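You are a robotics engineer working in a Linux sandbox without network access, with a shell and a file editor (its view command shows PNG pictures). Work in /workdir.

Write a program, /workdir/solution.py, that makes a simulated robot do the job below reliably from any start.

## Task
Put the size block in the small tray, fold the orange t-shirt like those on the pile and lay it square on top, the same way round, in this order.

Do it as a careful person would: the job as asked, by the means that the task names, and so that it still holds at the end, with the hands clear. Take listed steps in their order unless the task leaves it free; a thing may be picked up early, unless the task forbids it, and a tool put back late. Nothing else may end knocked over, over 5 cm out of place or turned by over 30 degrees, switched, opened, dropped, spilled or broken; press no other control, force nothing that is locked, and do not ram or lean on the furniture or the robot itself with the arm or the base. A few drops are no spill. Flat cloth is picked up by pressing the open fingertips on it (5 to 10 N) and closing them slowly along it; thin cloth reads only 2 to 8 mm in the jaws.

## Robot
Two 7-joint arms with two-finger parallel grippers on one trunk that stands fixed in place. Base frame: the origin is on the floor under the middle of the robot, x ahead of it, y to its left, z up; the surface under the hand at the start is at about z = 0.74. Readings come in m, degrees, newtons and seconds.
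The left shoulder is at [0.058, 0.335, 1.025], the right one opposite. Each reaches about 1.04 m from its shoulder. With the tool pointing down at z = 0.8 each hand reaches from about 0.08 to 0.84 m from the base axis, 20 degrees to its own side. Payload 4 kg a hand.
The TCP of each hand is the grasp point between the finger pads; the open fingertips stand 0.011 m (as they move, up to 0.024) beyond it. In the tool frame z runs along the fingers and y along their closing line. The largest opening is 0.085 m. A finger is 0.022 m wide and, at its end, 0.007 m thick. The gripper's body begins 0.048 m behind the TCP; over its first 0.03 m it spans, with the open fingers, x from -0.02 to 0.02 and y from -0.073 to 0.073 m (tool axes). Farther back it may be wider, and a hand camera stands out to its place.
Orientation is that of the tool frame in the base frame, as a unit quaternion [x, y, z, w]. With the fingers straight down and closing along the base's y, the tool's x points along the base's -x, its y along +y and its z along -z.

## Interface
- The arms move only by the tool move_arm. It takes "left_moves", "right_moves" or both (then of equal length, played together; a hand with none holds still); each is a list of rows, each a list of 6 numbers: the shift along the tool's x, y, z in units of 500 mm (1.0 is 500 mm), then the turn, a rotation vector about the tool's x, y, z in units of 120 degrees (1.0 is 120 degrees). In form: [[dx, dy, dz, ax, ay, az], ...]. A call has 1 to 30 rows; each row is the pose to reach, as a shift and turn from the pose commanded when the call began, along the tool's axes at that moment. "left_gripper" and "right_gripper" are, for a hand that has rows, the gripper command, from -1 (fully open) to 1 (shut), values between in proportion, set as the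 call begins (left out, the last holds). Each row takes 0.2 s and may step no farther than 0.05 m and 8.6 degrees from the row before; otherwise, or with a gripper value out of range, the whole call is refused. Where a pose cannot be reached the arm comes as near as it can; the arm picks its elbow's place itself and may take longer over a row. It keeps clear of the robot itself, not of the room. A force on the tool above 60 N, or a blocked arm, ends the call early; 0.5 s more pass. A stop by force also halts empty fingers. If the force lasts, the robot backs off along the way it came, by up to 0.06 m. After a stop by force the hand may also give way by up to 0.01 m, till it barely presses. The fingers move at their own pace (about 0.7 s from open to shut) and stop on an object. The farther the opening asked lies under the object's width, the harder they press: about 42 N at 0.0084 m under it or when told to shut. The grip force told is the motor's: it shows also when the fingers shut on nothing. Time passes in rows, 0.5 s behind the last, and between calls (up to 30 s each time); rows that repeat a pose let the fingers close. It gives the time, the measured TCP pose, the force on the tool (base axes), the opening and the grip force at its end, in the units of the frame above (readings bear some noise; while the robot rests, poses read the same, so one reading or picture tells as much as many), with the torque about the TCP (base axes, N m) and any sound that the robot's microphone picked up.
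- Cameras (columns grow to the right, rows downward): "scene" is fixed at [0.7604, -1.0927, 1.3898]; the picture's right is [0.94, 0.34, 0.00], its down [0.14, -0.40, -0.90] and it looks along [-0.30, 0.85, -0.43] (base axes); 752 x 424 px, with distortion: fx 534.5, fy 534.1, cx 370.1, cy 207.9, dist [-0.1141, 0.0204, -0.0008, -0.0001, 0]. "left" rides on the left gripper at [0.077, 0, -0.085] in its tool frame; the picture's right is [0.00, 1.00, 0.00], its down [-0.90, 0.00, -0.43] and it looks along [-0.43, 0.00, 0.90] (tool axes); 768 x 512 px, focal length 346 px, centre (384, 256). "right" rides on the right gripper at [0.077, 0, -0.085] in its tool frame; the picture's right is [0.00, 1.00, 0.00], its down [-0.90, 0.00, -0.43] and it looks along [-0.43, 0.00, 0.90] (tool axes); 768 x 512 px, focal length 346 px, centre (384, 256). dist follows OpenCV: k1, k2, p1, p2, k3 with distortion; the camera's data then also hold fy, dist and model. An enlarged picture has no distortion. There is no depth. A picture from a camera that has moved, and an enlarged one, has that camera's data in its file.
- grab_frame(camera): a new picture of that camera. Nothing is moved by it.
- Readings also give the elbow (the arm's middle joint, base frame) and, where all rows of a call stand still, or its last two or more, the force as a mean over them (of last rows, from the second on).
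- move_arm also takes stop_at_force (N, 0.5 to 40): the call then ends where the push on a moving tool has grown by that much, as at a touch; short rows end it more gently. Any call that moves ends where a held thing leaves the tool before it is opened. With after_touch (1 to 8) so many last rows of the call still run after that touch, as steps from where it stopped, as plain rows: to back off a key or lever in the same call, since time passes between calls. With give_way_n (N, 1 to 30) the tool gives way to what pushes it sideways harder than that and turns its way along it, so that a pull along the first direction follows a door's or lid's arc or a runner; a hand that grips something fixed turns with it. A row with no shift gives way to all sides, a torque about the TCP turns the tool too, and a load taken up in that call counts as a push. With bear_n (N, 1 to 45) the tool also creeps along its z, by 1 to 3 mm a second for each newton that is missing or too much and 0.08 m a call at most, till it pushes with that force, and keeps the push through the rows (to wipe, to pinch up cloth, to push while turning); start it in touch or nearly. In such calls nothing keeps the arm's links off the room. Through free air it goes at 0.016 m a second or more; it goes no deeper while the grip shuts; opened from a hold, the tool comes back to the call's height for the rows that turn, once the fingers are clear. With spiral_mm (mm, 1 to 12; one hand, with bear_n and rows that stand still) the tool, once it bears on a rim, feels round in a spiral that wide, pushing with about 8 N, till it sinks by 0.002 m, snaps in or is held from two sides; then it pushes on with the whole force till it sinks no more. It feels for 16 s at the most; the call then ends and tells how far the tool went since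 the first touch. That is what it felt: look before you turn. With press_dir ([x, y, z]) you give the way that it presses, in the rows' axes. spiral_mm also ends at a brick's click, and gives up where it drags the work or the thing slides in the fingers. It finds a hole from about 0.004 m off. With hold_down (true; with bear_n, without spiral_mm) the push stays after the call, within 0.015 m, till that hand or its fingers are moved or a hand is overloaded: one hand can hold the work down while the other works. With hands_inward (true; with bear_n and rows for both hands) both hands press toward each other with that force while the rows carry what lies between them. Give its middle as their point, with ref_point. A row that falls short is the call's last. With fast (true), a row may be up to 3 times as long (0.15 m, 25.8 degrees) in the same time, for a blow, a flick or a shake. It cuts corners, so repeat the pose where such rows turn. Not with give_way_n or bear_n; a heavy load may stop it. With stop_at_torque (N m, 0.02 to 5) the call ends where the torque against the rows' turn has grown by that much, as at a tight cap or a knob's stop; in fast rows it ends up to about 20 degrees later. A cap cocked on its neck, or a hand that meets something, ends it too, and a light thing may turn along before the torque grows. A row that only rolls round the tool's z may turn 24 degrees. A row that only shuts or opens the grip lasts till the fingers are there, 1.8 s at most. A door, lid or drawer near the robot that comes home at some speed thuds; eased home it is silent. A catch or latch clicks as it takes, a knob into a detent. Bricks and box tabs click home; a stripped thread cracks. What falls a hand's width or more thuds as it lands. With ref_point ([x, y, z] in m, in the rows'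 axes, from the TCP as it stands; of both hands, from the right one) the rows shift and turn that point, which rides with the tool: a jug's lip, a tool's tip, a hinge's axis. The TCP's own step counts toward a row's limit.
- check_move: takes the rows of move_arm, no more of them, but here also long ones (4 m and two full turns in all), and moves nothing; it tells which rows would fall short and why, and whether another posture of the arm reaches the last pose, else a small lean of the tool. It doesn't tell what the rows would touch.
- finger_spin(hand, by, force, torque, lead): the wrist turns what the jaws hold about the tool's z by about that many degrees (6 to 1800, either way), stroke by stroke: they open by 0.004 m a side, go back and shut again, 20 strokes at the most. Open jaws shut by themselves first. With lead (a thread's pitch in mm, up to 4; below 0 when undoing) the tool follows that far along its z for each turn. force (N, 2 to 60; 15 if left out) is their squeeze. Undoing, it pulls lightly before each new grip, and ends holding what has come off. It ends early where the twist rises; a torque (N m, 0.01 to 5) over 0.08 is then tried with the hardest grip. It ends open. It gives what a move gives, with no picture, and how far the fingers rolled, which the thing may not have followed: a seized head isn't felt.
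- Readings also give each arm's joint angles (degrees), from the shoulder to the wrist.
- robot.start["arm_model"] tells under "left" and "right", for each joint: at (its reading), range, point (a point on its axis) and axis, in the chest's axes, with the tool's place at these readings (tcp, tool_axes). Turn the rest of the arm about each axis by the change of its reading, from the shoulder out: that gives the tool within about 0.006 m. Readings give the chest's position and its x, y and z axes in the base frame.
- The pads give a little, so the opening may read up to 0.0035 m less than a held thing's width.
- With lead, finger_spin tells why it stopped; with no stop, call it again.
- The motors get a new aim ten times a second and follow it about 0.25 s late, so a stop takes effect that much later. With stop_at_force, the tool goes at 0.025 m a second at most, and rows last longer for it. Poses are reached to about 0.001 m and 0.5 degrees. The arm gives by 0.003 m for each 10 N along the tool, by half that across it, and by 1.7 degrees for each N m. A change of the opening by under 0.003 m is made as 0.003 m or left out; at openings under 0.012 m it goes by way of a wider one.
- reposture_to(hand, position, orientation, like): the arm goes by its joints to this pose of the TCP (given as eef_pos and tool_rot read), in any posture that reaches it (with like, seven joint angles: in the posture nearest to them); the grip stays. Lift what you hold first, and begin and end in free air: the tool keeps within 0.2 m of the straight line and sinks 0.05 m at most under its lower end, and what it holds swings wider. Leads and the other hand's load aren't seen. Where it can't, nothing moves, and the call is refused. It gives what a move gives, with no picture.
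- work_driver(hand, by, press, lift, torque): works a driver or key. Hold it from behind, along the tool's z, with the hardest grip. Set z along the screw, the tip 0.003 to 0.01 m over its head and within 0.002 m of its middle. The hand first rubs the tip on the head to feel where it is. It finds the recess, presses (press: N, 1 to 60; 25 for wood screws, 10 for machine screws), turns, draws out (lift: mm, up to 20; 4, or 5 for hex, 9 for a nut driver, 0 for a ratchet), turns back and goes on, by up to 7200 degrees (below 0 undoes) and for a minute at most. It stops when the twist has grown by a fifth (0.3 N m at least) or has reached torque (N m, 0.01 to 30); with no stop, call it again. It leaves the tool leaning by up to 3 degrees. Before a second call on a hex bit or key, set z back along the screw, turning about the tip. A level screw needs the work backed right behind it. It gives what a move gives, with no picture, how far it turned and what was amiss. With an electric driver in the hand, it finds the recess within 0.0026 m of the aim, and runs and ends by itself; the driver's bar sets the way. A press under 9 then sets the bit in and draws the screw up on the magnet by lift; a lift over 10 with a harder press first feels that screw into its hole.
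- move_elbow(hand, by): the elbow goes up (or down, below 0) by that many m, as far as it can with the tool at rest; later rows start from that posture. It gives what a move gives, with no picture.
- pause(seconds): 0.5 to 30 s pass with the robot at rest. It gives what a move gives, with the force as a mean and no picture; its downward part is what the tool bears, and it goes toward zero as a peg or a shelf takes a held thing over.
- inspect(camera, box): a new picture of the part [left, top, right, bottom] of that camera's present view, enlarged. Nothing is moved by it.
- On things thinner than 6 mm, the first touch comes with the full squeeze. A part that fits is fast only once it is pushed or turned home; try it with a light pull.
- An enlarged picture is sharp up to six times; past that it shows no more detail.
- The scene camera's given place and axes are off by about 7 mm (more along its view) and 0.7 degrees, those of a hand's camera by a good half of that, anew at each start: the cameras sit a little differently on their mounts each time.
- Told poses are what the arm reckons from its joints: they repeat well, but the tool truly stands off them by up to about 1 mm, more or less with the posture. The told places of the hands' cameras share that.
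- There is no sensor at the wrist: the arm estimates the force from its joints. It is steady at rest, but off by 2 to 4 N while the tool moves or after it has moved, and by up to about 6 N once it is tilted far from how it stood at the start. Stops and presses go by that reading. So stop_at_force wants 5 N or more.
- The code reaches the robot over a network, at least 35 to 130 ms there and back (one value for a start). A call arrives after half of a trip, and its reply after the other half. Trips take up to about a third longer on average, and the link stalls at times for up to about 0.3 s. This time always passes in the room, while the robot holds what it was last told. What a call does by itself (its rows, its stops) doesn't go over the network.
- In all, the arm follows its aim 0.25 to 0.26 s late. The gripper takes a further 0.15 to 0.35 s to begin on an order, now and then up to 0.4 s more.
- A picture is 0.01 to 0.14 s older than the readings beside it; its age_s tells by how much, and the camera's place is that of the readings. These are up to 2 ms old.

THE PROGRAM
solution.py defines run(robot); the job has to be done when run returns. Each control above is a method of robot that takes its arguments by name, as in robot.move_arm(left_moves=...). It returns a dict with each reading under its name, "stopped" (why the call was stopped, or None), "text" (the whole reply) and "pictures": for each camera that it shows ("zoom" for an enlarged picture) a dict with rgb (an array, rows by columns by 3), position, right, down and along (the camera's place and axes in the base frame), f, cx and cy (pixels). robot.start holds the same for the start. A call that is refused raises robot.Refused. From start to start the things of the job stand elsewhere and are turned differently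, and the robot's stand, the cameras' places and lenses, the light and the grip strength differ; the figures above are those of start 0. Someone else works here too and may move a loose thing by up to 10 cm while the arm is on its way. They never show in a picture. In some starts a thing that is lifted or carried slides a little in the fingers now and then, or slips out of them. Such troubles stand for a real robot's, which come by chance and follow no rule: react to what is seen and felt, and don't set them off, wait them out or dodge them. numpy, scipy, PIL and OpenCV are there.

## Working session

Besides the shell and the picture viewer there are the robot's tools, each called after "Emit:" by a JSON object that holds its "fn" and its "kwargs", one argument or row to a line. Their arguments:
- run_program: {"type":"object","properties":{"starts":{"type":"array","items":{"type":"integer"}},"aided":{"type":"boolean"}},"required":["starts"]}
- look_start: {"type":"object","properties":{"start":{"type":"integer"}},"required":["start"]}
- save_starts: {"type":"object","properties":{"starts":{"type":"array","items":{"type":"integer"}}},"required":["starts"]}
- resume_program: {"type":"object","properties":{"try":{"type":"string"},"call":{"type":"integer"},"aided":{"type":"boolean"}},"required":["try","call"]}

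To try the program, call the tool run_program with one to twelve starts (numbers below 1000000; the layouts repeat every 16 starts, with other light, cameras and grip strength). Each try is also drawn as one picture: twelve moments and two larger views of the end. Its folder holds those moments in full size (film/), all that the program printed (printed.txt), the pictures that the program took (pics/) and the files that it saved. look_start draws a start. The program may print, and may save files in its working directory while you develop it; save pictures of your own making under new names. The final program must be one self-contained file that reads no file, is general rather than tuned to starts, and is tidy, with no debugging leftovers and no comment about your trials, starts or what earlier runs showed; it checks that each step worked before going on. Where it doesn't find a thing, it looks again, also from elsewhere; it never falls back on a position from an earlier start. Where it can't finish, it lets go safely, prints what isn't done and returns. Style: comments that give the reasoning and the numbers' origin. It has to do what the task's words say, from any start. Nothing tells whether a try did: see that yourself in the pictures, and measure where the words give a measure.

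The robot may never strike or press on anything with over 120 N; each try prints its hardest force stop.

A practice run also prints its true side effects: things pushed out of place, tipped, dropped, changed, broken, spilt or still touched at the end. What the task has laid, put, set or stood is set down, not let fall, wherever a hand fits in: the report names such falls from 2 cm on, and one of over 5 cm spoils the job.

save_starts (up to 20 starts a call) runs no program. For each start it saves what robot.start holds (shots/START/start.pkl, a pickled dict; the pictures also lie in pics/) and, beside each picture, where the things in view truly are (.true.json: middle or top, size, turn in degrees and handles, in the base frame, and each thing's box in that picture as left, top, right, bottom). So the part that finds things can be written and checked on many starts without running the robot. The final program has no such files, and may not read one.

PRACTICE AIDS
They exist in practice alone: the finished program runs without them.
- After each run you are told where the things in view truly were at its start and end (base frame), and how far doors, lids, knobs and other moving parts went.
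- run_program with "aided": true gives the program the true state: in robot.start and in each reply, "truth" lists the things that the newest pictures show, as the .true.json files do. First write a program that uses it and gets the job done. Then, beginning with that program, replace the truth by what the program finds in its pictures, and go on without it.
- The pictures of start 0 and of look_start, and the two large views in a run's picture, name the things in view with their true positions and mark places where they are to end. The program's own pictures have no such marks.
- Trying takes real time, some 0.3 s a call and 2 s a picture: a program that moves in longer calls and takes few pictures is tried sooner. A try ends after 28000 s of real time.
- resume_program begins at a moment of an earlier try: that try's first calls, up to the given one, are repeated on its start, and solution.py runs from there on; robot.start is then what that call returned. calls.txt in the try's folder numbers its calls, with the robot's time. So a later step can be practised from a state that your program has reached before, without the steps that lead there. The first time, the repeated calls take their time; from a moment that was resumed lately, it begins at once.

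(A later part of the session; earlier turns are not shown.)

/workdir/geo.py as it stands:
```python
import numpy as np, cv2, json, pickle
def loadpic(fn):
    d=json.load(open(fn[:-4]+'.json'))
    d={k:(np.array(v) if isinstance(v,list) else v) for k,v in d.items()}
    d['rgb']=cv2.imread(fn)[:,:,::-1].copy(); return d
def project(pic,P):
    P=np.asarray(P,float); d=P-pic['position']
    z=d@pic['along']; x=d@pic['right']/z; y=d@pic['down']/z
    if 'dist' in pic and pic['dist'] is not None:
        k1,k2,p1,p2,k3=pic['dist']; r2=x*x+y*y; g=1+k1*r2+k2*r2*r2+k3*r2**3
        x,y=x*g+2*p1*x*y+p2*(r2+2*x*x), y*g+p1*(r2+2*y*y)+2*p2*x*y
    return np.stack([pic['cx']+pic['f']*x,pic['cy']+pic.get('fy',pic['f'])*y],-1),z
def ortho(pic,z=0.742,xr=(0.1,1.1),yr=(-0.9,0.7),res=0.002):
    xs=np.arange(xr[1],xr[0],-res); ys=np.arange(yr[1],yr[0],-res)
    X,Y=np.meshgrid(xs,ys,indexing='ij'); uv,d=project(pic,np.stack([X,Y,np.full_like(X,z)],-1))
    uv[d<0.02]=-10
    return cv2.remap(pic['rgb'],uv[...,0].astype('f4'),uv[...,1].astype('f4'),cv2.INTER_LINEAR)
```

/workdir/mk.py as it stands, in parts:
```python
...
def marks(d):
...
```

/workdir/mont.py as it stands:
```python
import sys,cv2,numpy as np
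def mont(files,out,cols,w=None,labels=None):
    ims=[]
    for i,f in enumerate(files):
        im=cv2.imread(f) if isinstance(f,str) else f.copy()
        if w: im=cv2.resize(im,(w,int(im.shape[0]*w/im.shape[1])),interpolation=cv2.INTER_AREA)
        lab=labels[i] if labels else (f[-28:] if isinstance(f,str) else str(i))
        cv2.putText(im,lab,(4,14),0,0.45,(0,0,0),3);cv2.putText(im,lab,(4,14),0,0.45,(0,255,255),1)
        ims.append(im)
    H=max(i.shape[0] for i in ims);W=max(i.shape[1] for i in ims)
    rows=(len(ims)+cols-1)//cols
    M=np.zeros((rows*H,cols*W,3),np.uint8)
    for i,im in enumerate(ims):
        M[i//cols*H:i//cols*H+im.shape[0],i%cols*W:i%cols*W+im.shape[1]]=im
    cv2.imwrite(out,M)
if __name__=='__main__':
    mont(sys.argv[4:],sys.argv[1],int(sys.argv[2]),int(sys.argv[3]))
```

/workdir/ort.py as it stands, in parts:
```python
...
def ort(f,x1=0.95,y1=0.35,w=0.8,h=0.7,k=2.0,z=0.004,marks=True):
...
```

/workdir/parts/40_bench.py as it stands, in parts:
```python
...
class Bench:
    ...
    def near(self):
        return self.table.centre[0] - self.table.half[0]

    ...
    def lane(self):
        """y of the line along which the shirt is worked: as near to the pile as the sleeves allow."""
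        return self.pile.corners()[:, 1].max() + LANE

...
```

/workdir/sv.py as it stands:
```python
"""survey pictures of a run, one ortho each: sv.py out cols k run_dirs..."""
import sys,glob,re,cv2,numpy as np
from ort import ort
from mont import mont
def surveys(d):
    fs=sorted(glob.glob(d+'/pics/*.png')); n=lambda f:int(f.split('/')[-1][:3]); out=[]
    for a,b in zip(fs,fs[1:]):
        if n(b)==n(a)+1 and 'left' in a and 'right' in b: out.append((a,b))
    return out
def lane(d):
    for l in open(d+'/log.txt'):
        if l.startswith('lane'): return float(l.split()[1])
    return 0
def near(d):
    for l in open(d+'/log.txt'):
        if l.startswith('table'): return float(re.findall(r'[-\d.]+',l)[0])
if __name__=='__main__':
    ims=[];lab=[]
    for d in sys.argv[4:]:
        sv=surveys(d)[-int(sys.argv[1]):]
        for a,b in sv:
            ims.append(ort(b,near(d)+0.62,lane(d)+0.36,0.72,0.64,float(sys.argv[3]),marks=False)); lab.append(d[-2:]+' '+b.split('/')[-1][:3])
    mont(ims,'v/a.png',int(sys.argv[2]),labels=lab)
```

```bash
cd /workdir && cat > ba.py <<'E'
"""before/after SMOOTH"""
import sys,re
from mk import *
ims=[];lab=[]
for d in sys.argv[3:]:
    M=[m for m in marks(d) if re.match('SHIRT|SMOOTH',m[0])]
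    idx=[i for i,m in enumerate(M) if m[0].startswith('SMOOTH')][:int(sys.argv[2])]
    for i in idx:
        for j in (i-1,i+1):
            if j<len(M) and M[j][2]:
                ims.append(ort(M[j][2],max(near(d)+0.03,0.25)+0.54,lane(d)+0.3,0.6,0.6,float(sys.argv[1]),marks=False)); lab.append(d[-3:]+' '+M[j][2].split('/')[-1][:3]+(' before' if j<i else ' after ')+ ('' if j<i else M[i][0][7:]))
mont(ims,'v/a.png',6,labels=lab)
E
cat ort.py | head -20; python ba.py 500 3 runs/027_start120 runs/027_start125 runs/027_start131 runs/027_start127 && echo ok
```

```text
import sys,glob,cv2,numpy as np
from geo import loadpic,project
from mont import mont
def ort(f,x1=0.95,y1=0.35,w=0.8,h=0.7,k=2.0,z=0.004,marks=True):
    p=loadpic(f); n=500*k
    X,Y=np.meshgrid(x1-np.arange(int(h*n))/n,y1-np.arange(int(w*n))/n,indexing='ij')
    uv=project(p,np.dstack([X,Y,X*0+0.74+z]))[0].astype('f4')
    o=cv2.remap(p['rgb'],np.clip(uv,-9,2000),None,cv2.INTER_CUBIC)[:,:,::-1].copy()
    if marks:
      for x in np.arange(0,1.2,0.1):
        for y in np.arange(-0.9,0.9,0.1):
            cv2.drawMarker(o,(int(round((y1-y)*n)),int(round((x1-x)*n))),(255,255,255),cv2.MARKER_CROSS,7)
    return o
if __name__=='__main__':
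    a=sys.argv; x1,y1,w,h,k=map(float,a[1].split(','))
    mont([ort(f,x1,y1,w,h,k) for f in a[3:]],'/workdir/v/a.png',int(a[2]),labels=[f[5:] for f in a[3:]])Traceback (most recent call last):
  File "/workdir/ba.py", line 11, in <module>
    ims.append(ort(M[j][2],max(near(d)+0.03,0.25)+0.54,lane(d)+0.3,0.6,0.6,float(sys.argv[1]),marks=False)); lab.append(d[-3:]+' '+M[j][2].split('/')[-1][:3]+(' before' if j<i else ' after ')+ ('' if j<i else M[i][0][7:]))
               ~~~^^^^^^^^^^^^^^^^^^^^^^^^^^^^^^^^^^^^^^^^^^^^^^^^^^^^^^^^^^^^^^^^^^^^^^^^^^^^^^^^^^^^^^^^
  File "/workdir/ort.py", line 6, in ort
    X,Y=np.meshgrid(x1-np.arange(int(h*n))/n,y1-np.arange(int(w*n))/n,indexing='ij')
        ~~~~~~~~~~~^^^^^^^^^^^^^^^^^^^^^^^^^^^^^^^^^^^^^^^^^^^^^^^^^^^^^^^^^^^^^^^^^
    output = tuple(x.copy() for x in output)
    output = tuple(x.copy() for x in output)
                   ~~~~~~^^
numpy._core._exceptions._ArrayMemoryError: Unable to allocate 168. GiB for an array with shape (150000, 150000) and data type float64
```

```bash
cd /workdir && python ba.py 1 3 runs/027_start120 runs/027_start125 runs/027_start131 runs/027_start127 && echo ok
```

```text
ok
```

View /workdir/v/a.png

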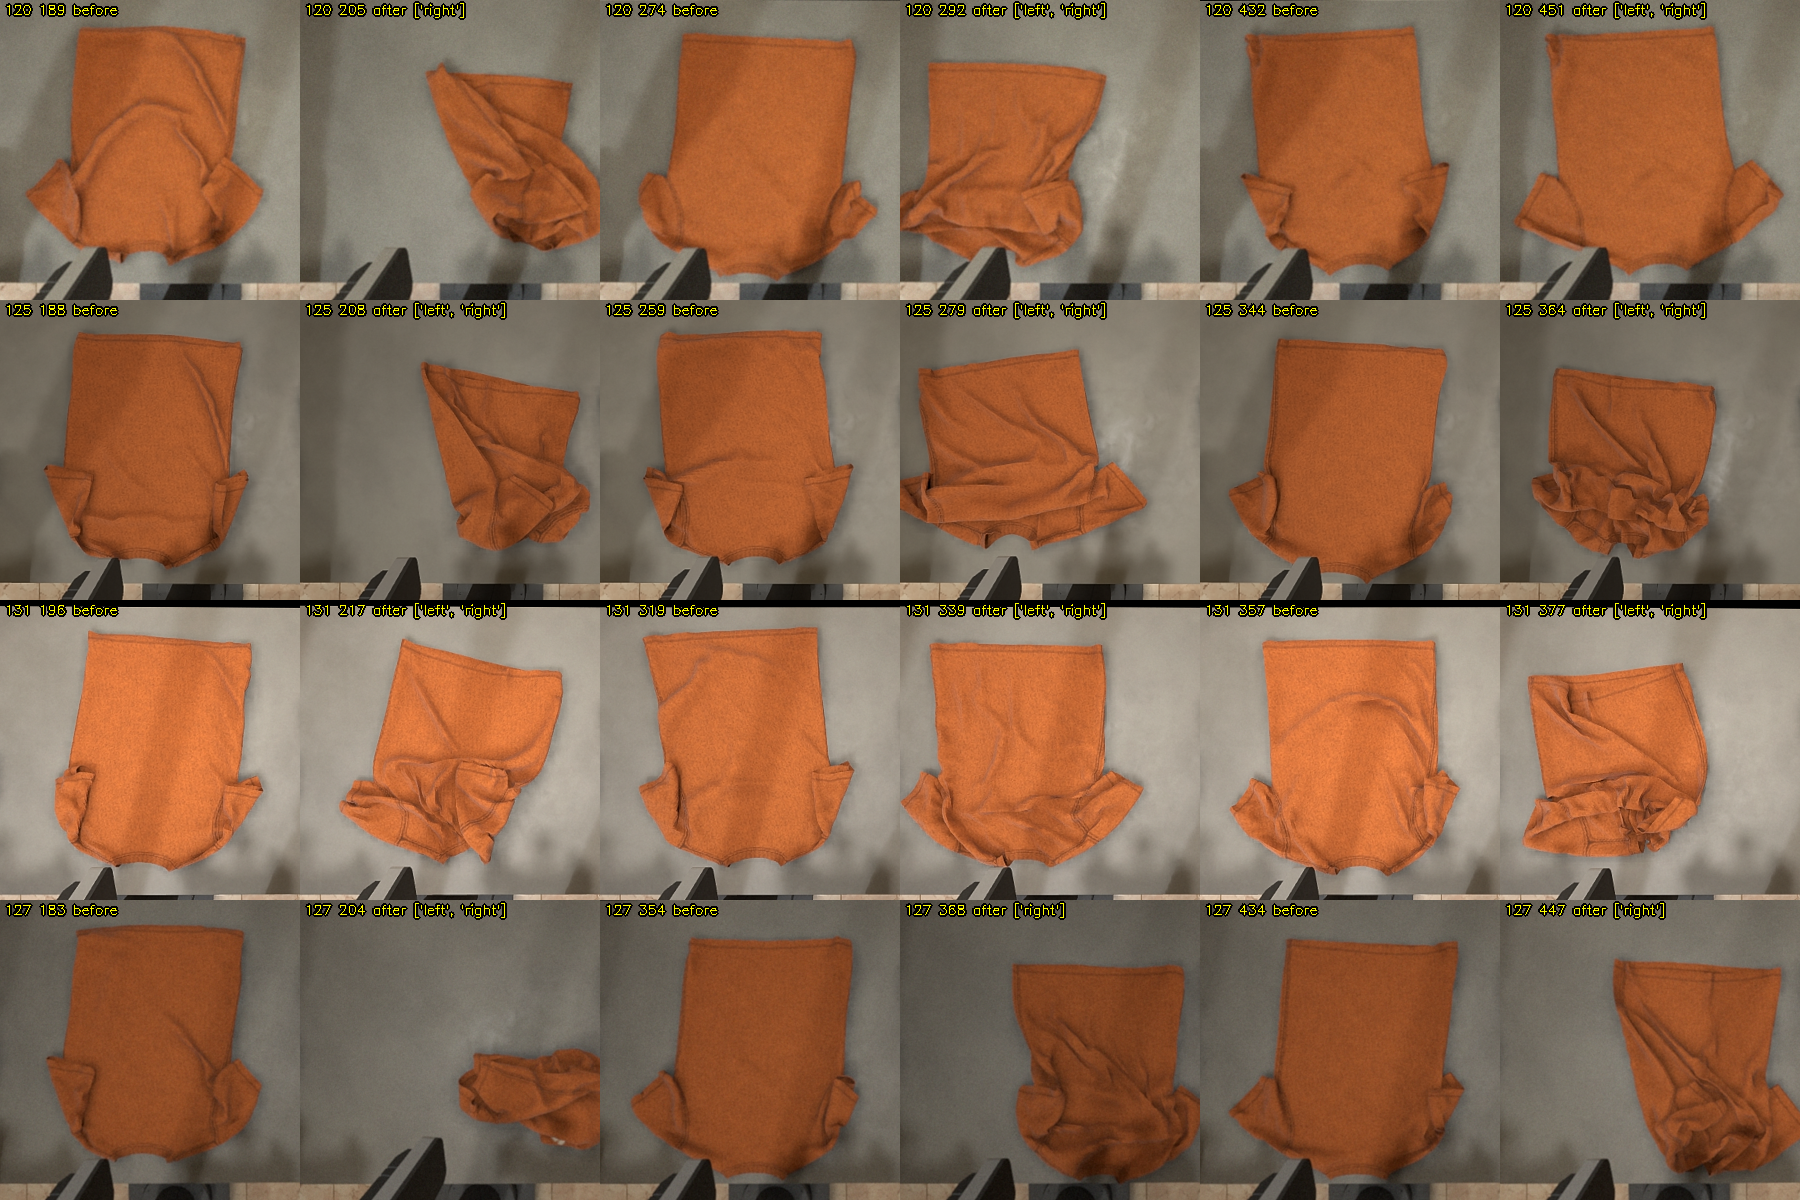

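```bash
cd /workdir && for s in 120 131; do echo == $s; awk '/^SMOOTH/{f=1} /^SHIRT/{f=0} f{print}' runs/027_start$s/log.txt | grep -v repose | grep -v elbow | sed -E 's/ q[-0-9,]+ s[-0-9]+//g; s/; the commanded pose is now the measured one//' | cut -c1-220; done; grep -n "hold_down" runs/027_start120/calls.txt | head -3; tail -3 runs/027_start120/calls.txt
```

```text
== 120
SMOOTH ['right']
   302.2 w1257 move 5 rows  |l 0.440 0.077 0.853 F-0.1 w39.9 |r 0.445 -0.091 0.851 F0.8 w39.9
   303.4 w1262 move 3 rows  |l 0.441 0.080 0.772 F0.1 w39.9 |r 0.444 -0.091 0.773 F1.2 w39.9
   305.0 w1276 hold None  |l 0.442 0.080 0.766 F15.2 w41.2 |r 0.444 -0.091 0.773 F-0.1 w39.9
   307.8 w1310 move 11 rows  |l 0.436 0.059 0.766 F15.5 w39.3 |r 0.414 -0.240 0.853 F-9.6 w38.0
   309.0 w1324 move 3 rows  |l 0.440 0.079 0.845 F-0.3 w38.0 |r 0.416 -0.230 0.859 F-1.7 w38.9
   309.8 w1333 move 1 rows  |l 0.440 0.077 0.899 F-2.4 w37.6 |r 0.416 -0.230 0.899 F-0.7 w39.3
   315.5 w1398 move 3 rows  |l 0.411 0.199 1.114 F-1.7 w39.9 |r 0.408 -0.177 1.105 F0.3 w39.9
   318.0 w1403 move 6 rows  |l 0.410 0.150 1.212 F0.6 w84.8 |r 0.409 -0.129 1.213 F0.4 w85.3
SMOOTH ['left', 'right']
   466.6 w2413 move 5 rows  |l 0.430 0.085 0.851 F0.7 w40.3 |r 0.420 -0.086 0.851 F0.4 w39.9
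   467.7 w2418 move 2 rows  |l 0.433 0.084 0.774 F-0.3 w40.3 |r 0.419 -0.086 0.774 F0.9 w39.9
   469.3 w2434 hold None  |l 0.433 0.084 0.774 F-0.3 w40.3 |r 0.419 -0.086 0.766 F16.4 w41.2
   472.7 w2493 move 12 rows stopped in row 12 (right hand): the force on the tool passed its limit at 60 N (the readings are from after the stop) |l 0.411 0.267 0.851 F-0.9 w39.9 |r 0.416 -0.065 0.773 F1.1 w39.9
   473.9 w2513 move 3 rows  |l 0.411 0.269 0.851 F-1.1 w40.3 |r 0.420 -0.088 0.851 F0.4 w39.9
   475.2 w2524 move 2 rows  |l 0.431 0.083 0.852 F-1.0 w40.3 |r 0.419 -0.086 0.853 F0.2 w39.9
   476.3 w2528 move 2 rows  |l 0.432 0.084 0.773 F0.5 w39.9 |r 0.419 -0.085 0.772 F-0.7 w39.9
   477.9 w2544 hold None  |l 0.432 0.083 0.767 F15.7 w41.2 |r 0.419 -0.085 0.773 F-0.3 w39.9
   480.7 w2572 move 11 rows  |l 0.432 0.083 0.767 F15.8 w41.2 |r 0.368 -0.258 0.854 F-1.7 w39.9
   482.1 w2586 move 3 rows  |l 0.431 0.084 0.845 F-1.7 w40.3 |r 0.369 -0.257 0.853 F-0.7 w39.9
   482.9 w2587 move 1 rows  |l 0.431 0.085 0.900 F-2.0 w39.9 |r 0.369 -0.257 0.900 F-0.2 w39.9
   486.1 w2591 move 3 rows  |l 0.409 0.191 1.112 F-2.1 w40.3 |r 0.410 -0.171 1.113 F-0.7 w39.9
   488.5 w2594 move 6 rows  |l 0.409 0.150 1.212 F-1.2 w84.8 |r 0.409 -0.129 1.212 F0.4 w85.3
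SMOOTH ['left', 'right']
   813.5 w5237 move 5 rows  |l 0.428 0.106 0.851 F0.1 w39.9 |r 0.438 -0.063 0.851 F1.1 w40.3
   814.6 w5242 move 2 rows  |l 0.429 0.107 0.773 F-0.2 w39.9 |r 0.438 -0.063 0.773 F1.1 w40.3
   816.9 w5263 hold None  |l 0.428 0.107 0.774 F-0.2 w39.9 |r 0.439 -0.061 0.766 F14.3 w43.3
   819.7 w5290 move 11 rows  |l 0.384 0.279 0.854 F-1.7 w39.9 |r 0.438 -0.061 0.766 F15.8 w40.7
   820.6 w5299 move 3 rows stopped in row 3 (right hand): the held thing left the tool |l 0.384 0.279 0.853 F-1.8 w39.9 |r 0.437 -0.065 0.831 F0.2 w39.3
   822.4 w5301 move 2 rows  |l 0.429 0.107 0.852 F-2.2 w39.9 |r 0.438 -0.062 0.851 F0.1 w39.3
   824.1 w5308 move 2 rows  |l 0.429 0.108 0.772 F0.8 w39.9 |r 0.438 -0.064 0.774 F-0.7 w39.3
   825.7 w5322 hold None  |l 0.430 0.108 0.767 F13.2 w41.2 |r 0.438 -0.064 0.774 F-0.7 w39.3
   829.5 w5357 move 12 rows  |l 0.429 0.108 0.767 F14.7 w41.2 |r 0.413 -0.253 0.853 F-0.3 w39.3
   831.4 w5364 move 3 rows  |l 0.428 0.105 0.845 F-2.6 w39.9 |r 0.413 -0.253 0.853 F-0.2 w39.3
   832.2 w5365 move 1 rows  |l 0.428 0.106 0.900 F-3.1 w39.9 |r 0.413 -0.252 0.900 F0.8 w39.3
   835.4 w5369 move 3 rows  |l 0.409 0.191 1.113 F-2.4 w39.9 |r 0.409 -0.169 1.113 F0.1 w39.3
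   838.5 w5372 move 6 rows  |l 0.410 0.150 1.212 F-0.6 w85.3 |r 0.410 -0.130 1.212 F0.4 w85.3
== 131
SMOOTH ['left', 'right']
   297.0 w1283 move 6 rows  |l 0.429 -0.031 0.852 F-0.6 w40.0 |r 0.399 -0.198 0.851 F1.2 w40.3
   300.4 w1288 move 2 rows  |l 0.429 -0.030 0.773 F-0.3 w40.0 |r 0.398 -0.199 0.773 F2.2 w40.3
   301.9 w1301 hold None  |l 0.429 -0.030 0.772 F-0.1 w40.0 |r 0.399 -0.198 0.766 F15.5 w41.2
   305.4 w1340 move 12 rows  |l 0.428 0.155 0.854 F-0.6 w40.0 |r 0.399 -0.198 0.766 F15.1 w41.2
   306.8 w1352 move 3 rows  |l 0.428 0.155 0.854 F-0.5 w40.0 |r 0.398 -0.199 0.846 F-1.0 w40.0
   307.8 w1354 move 2 rows  |l 0.429 -0.031 0.851 F-0.8 w40.0 |r 0.398 -0.198 0.853 F0.1 w40.0
   308.8 w1357 move 2 rows  |l 0.429 -0.031 0.774 F1.0 w40.0 |r 0.398 -0.198 0.772 F1.6 w40.0
   310.4 w1374 hold None  |l 0.430 -0.032 0.767 F16.2 w40.9 |r 0.398 -0.198 0.772 F1.6 w40.0
   314.1 w1419 move 12 rows  |l 0.432 -0.033 0.765 F16.0 w42.3 |r 0.330 -0.377 0.853 F0.0 w40.0
   315.4 w1429 move 3 rows stopped in row 3 (left hand): the held thing left the tool |l 0.427 -0.029 0.831 F-0.6 w38.9 |r 0.330 -0.377 0.853 F-0.2 w40.0
   316.4 w1430 move 1 rows  |l 0.427 -0.029 0.900 F-0.7 w38.9 |r 0.331 -0.378 0.900 F-0.5 w40.0
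   319.6 w1433 move 3 rows  |l 0.362 0.067 1.112 F-1.8 w38.9 |r 0.361 -0.292 1.112 F0.0 w40.0
   321.9 w1436 move 7 rows  |l 0.362 0.027 1.213 F-0.1 w85.3 |r 0.362 -0.253 1.212 F1.0 w85.3
SMOOTH ['left', 'right']
   539.7 w3122 move 5 rows  |l 0.411 -0.029 0.851 F-0.7 w40.0 |r 0.428 -0.200 0.852 F1.0 w40.0
   543.4 w3128 move 3 rows  |l 0.413 -0.030 0.772 F0.5 w40.0 |r 0.429 -0.199 0.772 F3.6 w40.0
   545.0 w3142 hold None  |l 0.412 -0.030 0.773 F0.7 w40.0 |r 0.430 -0.200 0.766 F15.6 w40.9
   546.9 w3169 move 12 rows stopped in row 7 (right hand): the force on the tool passed its limit at 60 N (the readings are from after the stop) |l 0.389 0.074 0.776 F-1.3 w39.7 |r 0.426 -0.187 0.767 F1.9 w39.7
   548.0 w3191 move 3 rows  |l 0.388 0.076 0.776 F-1.1 w40.0 |r 0.428 -0.201 0.852 F0.8 w40.0
   549.0 w3201 move 2 rows  |l 0.413 -0.031 0.853 F0.3 w40.0 |r 0.430 -0.200 0.852 F0.7 w40.0
   550.4 w3208 move 3 rows  |l 0.413 -0.029 0.772 F0.5 w40.0 |r 0.429 -0.199 0.773 F1.8 w40.0
   551.9 w3225 hold None  |l 0.413 -0.030 0.767 F16.3 w41.2 |r 0.429 -0.199 0.773 F1.7 w40.0
   555.7 w3256 move 12 rows  |l 0.413 -0.030 0.767 F14.4 w40.9 |r 0.411 -0.381 0.852 F1.2 w40.0
   556.9 w3263 move 3 rows  |l 0.412 -0.029 0.845 F0.1 w40.0 |r 0.411 -0.381 0.853 F0.5 w40.0
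   557.6 w3264 move 1 rows  |l 0.412 -0.030 0.900 F-0.3 w40.0 |r 0.411 -0.381 0.900 F-1.1 w40.0
   561.7 w3269 move 3 rows  |l 0.361 0.067 1.112 F-0.5 w40.0 |r 0.362 -0.293 1.112 F1.1 w40.0
   564.8 w3272 move 6 rows  |l 0.362 0.027 1.212 F0.2 w85.3 |r 0.361 -0.253 1.212 F0.8 w85.3
SMOOTH ['left', 'right']
   613.9 w3501 move 5 rows  |l 0.397 -0.036 0.851 F-1.2 w40.3 |r 0.398 -0.205 0.852 F2.7 w40.3
   617.5 w3506 move 2 rows  |l 0.398 -0.035 0.773 F1.4 w40.3 |r 0.398 -0.206 0.772 F1.4 w40.3
   619.1 w3517 hold None  |l 0.398 -0.035 0.773 F1.5 w40.3 |r 0.398 -0.205 0.766 F16.0 w41.2
   622.0 w3551 move 12 rows  |l 0.359 0.142 0.853 F-8.5 w40.0 |r 0.398 -0.190 0.767 F14.9 w40.3
   623.2 w3567 move 3 rows  |l 0.359 0.145 0.854 F-1.7 w40.0 |r 0.399 -0.208 0.847 F-0.4 w40.0
   624.5 w3582 move 2 rows  |l 0.401 -0.025 0.845 F-0.1 w40.3 |r 0.398 -0.214 0.850 F0.4 w40.0
   625.5 w3589 move 2 rows  |l 0.397 -0.036 0.773 F-1.0 w40.3 |r 0.398 -0.205 0.772 F0.9 w40.3
   627.0 w3605 hold None  |l 0.397 -0.036 0.768 F14.8 w42.0 |r 0.398 -0.206 0.773 F0.3 w40.3
   630.4 w3653 move 11 rows  |l 0.398 -0.039 0.767 F15.1 w41.5 |r 0.364 -0.381 0.854 F0.5 w40.0
   631.4 w3662 move 3 rows stopped in row 3 (left hand): the held thing left the tool |l 0.397 -0.033 0.838 F-0.7 w39.7 |r 0.364 -0.381 0.854 F0.6 w40.0
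   632.4 w3666 move 1 rows  |l 0.397 -0.033 0.900 F-0.4 w39.7 |r 0.364 -0.381 0.900 F1.0 w40.0
   635.7 w3670 move 3 rows  |l 0.361 0.067 1.113 F0.1 w39.7 |r 0.362 -0.293 1.112 F-0.5 w40.0
   638.3 w3672 move 6 rows  |l 0.362 0.026 1.211 F-1.4 w85.3 |r 0.362 -0.254 1.212 F0.7 w85.3
SMOOTH ['left', 'right']
   754.0 w4434 move 5 rows  |l 0.408 -0.011 0.852 F-0.2 w40.0 |r 0.407 -0.181 0.853 F0.7 w39.7
   757.7 w4442 move 3 rows  |l 0.409 -0.011 0.773 F0.2 w40.0 |r 0.405 -0.181 0.772 F1.7 w39.7
   759.3 w4455 hold None  |l 0.409 -0.011 0.773 F0.2 w40.0 |r 0.406 -0.181 0.766 F14.2 w40.3
   762.1 w4493 move 11 rows  |l 0.376 0.136 0.855 F-10.9 w38.0 |r 0.403 -0.162 0.766 F16.6 w40.0
   763.3 w4507 move 3 rows  |l 0.375 0.128 0.860 F-1.5 w38.9 |r 0.406 -0.179 0.848 F0.2 w39.1
   765.0 w4526 move 2 rows  |l 0.407 0.017 0.835 F0.0 w40.0 |r 0.410 -0.198 0.850 F1.5 w39.7
   766.0 w4534 move 2 rows  |l 0.408 -0.012 0.773 F0.6 w40.0 |r 0.405 -0.181 0.771 F2.3 w39.7
   767.6 w4549 hold None  |l 0.408 -0.012 0.767 F15.5 w41.5 |r 0.406 -0.181 0.772 F1.7 w39.7
   770.6 w4594 move 12 rows  |l 0.409 -0.014 0.766 F16.4 w41.2 |r 0.369 -0.370 0.853 F-1.2 w39.7
   771.7 w4604 move 3 rows stopped in row 3 (left hand): the held thing left the tool |l 0.408 -0.009 0.837 F-0.8 w40.0 |r 0.369 -0.369 0.853 F-1.3 w39.7
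   772.5 w4606 move 1 rows  |l 0.408 -0.009 0.900 F-1.4 w40.0 |r 0.369 -0.369 0.900 F0.9 w39.7
   776.6 w4610 move 3 rows  |l 0.361 0.067 1.112 F-1.1 w40.0 |r 0.361 -0.294 1.112 F-1.3 w39.7
   779.1 w4613 move 6 rows  |l 0.361 0.027 1.212 F2.3 w85.3 |r 0.360 -0.253 1.213 F0.8 w85.3
563 1141.2 s grab_frame
564 1148.4 s move_arm
565 1148.5 s grab_frame
```

```bash
cd /workdir && grep -E '^(VIEWS|END|BUNDLE)' runs/027_start120/log.txt | cut -c1-900; cat st.py; cat ev.py; python ev.py 3 runs/027_start120 && echo ok
```

```text
BUNDLE [0.659 0.029] 6.9519743926362025 fit [0.241 0.193] extent [0.251 0.203] out [-0.001 -0.008] [0.009 0.001] fill 0.900 print 1397 [0.106 0.007] truth {'name': 'orange t-shirt', 'centre': [0.652, 0.029, 0.753], 'corners': [[0.53, 0.106, 0.762], [0.554, -0.08, 0.742], [0.795, -0.037, 0.753], [0.768, 0.12, 0.764]], 'top_z': 0.776, 'own_corners': [[0.733, 0.065, 0.75], [0.734, -0.041, 0.751], [0.668, 0.057, 0.749], [0.696, 0.0, 0.749]], 'lies_open': 0.27, 'neck': [0.786, 0.039, 0.742]}
VIEWS {'name': 'orange t-shirt', 'centre': [0.476, -0.421, 0.816], 'corners': [[0.35, -0.486, 0.816], [0.568, -0.55, 0.808], [0.617, -0.35, 0.814], [0.397, -0.304, 0.827]], 'top_z': 0.845, 'own_corners': [[0.567, -0.434, 0.806], [0.52, -0.502, 0.812], [0.523, -0.412, 0.811], [0.541, -0.464, 0.814]], 'lies_open': 0.28, 'neck': [0.599, -0.458, 0.804]}
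END 1112 [-0.024  0.003] [-0.01  -0.001] [0.008 0.011] {'name': 'orange t-shirt', 'centre': [0.476, -0.421, 0.816], 'corners': [[0.35, -0.486, 0.816], [0.568, -0.55, 0.808], [0.617, -0.35, 0.814], [0.397, -0.304, 0.827]], 'top_z': 0.845, 'own_corners': [[0.567, -0.434, 0.806], [0.52, -0.502, 0.812], [0.523, -0.412, 0.811], [0.541, -0.464, 0.814]], 'lies_open': 0.28, 'neck': [0.599, -0.458, 0.804]}
VIEWS {'name': 'orange t-shirt', 'centre': [0.476, -0.421, 0.815], 'corners': [[0.346, -0.483, 0.814], [0.568, -0.55, 0.806], [0.618, -0.35, 0.813], [0.394, -0.302, 0.821]], 'top_z': 0.834, 'own_corners': [[0.568, -0.434, 0.805], [0.52, -0.501, 0.811], [0.523, -0.412, 0.811], [0.542, -0.464, 0.812]], 'lies_open': 0.28, 'neck': [0.599, -0.458, 0.804]}
END 1118 [-0.024  0.004] [-0.013 -0.001] [0.009 0.011] {'name': 'orange t-shirt', 'centre': [0.476, -0.421, 0.815], 'corners': [[0.346, -0.483, 0.814], [0.568, -0.55, 0.806], [0.618, -0.35, 0.813], [0.394, -0.302, 0.821]], 'top_z': 0.834, 'own_corners': [[0.568, -0.434, 0.805], [0.52, -0.501, 0.811], [0.523, -0.412, 0.811], [0.542, -0.464, 0.812]], 'lies_open': 0.28, 'neck': [0.599, -0.458, 0.804]}
END 1145 [-0.025  0.005] [-0.015  0.001] [0.01  0.012] {'name': 'orange t-shirt', 'centre': [0.475, -0.42, 0.813], 'corners': [[0.343, -0.482, 0.813], [0.565, -0.551, 0.805], [0.619, -0.348, 0.813], [0.392, -0.3, 0.816]], 'top_z': 0.832, 'own_corners': [[0.568, -0.434, 0.804], [0.52, -0.498, 0.811], [0.523, -0.412, 0.812], [0.542, -0.464, 0.811]], 'lies_open': 0.29, 'neck': [0.602, -0.459, 0.803]}
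"""stereo height maps of the end views: st.py offset dirs (offset: index from the end of the first of three top views)"""
import sys,glob,cv2,numpy as np
import solution as S
from geo import loadpic
from t5 import folder
from mont import mont
def height(files,c,n=170,step=0.002,zs=np.arange(0.04,0.125,0.002),win=9):
    V=[(S.View(loadpic(f),0.085),cv2.imread(f).astype(np.float32)[...,2]+cv2.imread(f).astype(np.float32)[...,1]) for f in files]
    sc=[]; k=2
    for z in zs:
        W=[]
        for v,g in V:
            ground=np.column_stack([[0,-step/k,0],[-step/k,0,0],S.at(c+n*step/2,z)-v.eye])
            w=cv2.warpPerspective(g,v.projection@ground,(n*k,n*k),flags=cv2.INTER_LINEAR|cv2.WARP_INVERSE_MAP)
            w=cv2.GaussianBlur(w,(0,0),0.8)-cv2.GaussianBlur(w,(0,0),4); W.append(w/np.sqrt(cv2.GaussianBlur(w*w,(0,0),6)+1e-3))
        sc.append(cv2.GaussianBlur(sum(W[i]*W[j] for i in range(len(W)) for j in range(i)),(0,0),6))
    return zs[np.argmax(sc,0)][::k,::k]
if __name__=='__main__':
  ims=[];lab=[]
  for d in sys.argv[2:]:
    F=folder(d); fs=[f for f in sorted(glob.glob(d+'/pics/*.png')) if 'right' in f]
    for o in map(int,sys.argv[1].split(',')):
        H=height(fs[-o:][:3],F.pile.centre)
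        g=F.pile.centre+0.17-0.002*np.moveaxis(np.indices(H.shape),0,-1); m=F.pile.distance(g)<-0.025
        print(d,o,'pct',np.percentile(H[m],[2,10,50,90,98]).round(3),'std %.4f'%H[m].std())
        im=cv2.applyColorMap(((H-0.05)/0.06*255).clip(0,255).astype(np.uint8),cv2.COLORMAP_JET); im[F.pile.distance(g)>0.012]=0
        ims.append(cv2.resize(im,(340,340),interpolation=cv2.INTER_NEAREST)); lab.append(d[-3:]+' %d'%o)
  mont(ims,'v/a.png',4,labels=lab)
"""end views: ev.py width dirs (top view + two oblique)"""
import sys,glob,cv2,numpy as np
from mont import mont
ims=[];lab=[]
for d in sys.argv[2:]:
    f=sorted(glob.glob(d+'/pics/*_right.png'))
    for k,crop in ((-3,(60,330,200,570)),(-2,(60,330,200,570)),(-1,(60,330,200,570))):
        im=cv2.imread(f[k]); 
        hsv=im.astype(float); m=(hsv[...,2]>1.6*hsv[...,1]-10)&(hsv[...,2]>2*hsv[...,0])
        m=cv2.morphologyEx(m.astype(np.uint8),cv2.MORPH_OPEN,np.ones((5,5),np.uint8))
        n,l,st,c=cv2.connectedComponentsWithStats(m)
        if n>1:
            i=1+st[1:,4].argmax(); x,y,w,h=st[i,:4]; cx,cy=x+w//2,y+h//2; r=int(max(w,h*4/3)*0.58)
            im=cv2.getRectSubPix(im,(2*r,int(1.5*r)),(float(cx),float(cy)))
        ims.append(im); lab.append(d[-3:])
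mont(ims,'v/a.png',int(sys.argv[1]),w=1800//int(sys.argv[1]),labels=lab)
ok
```

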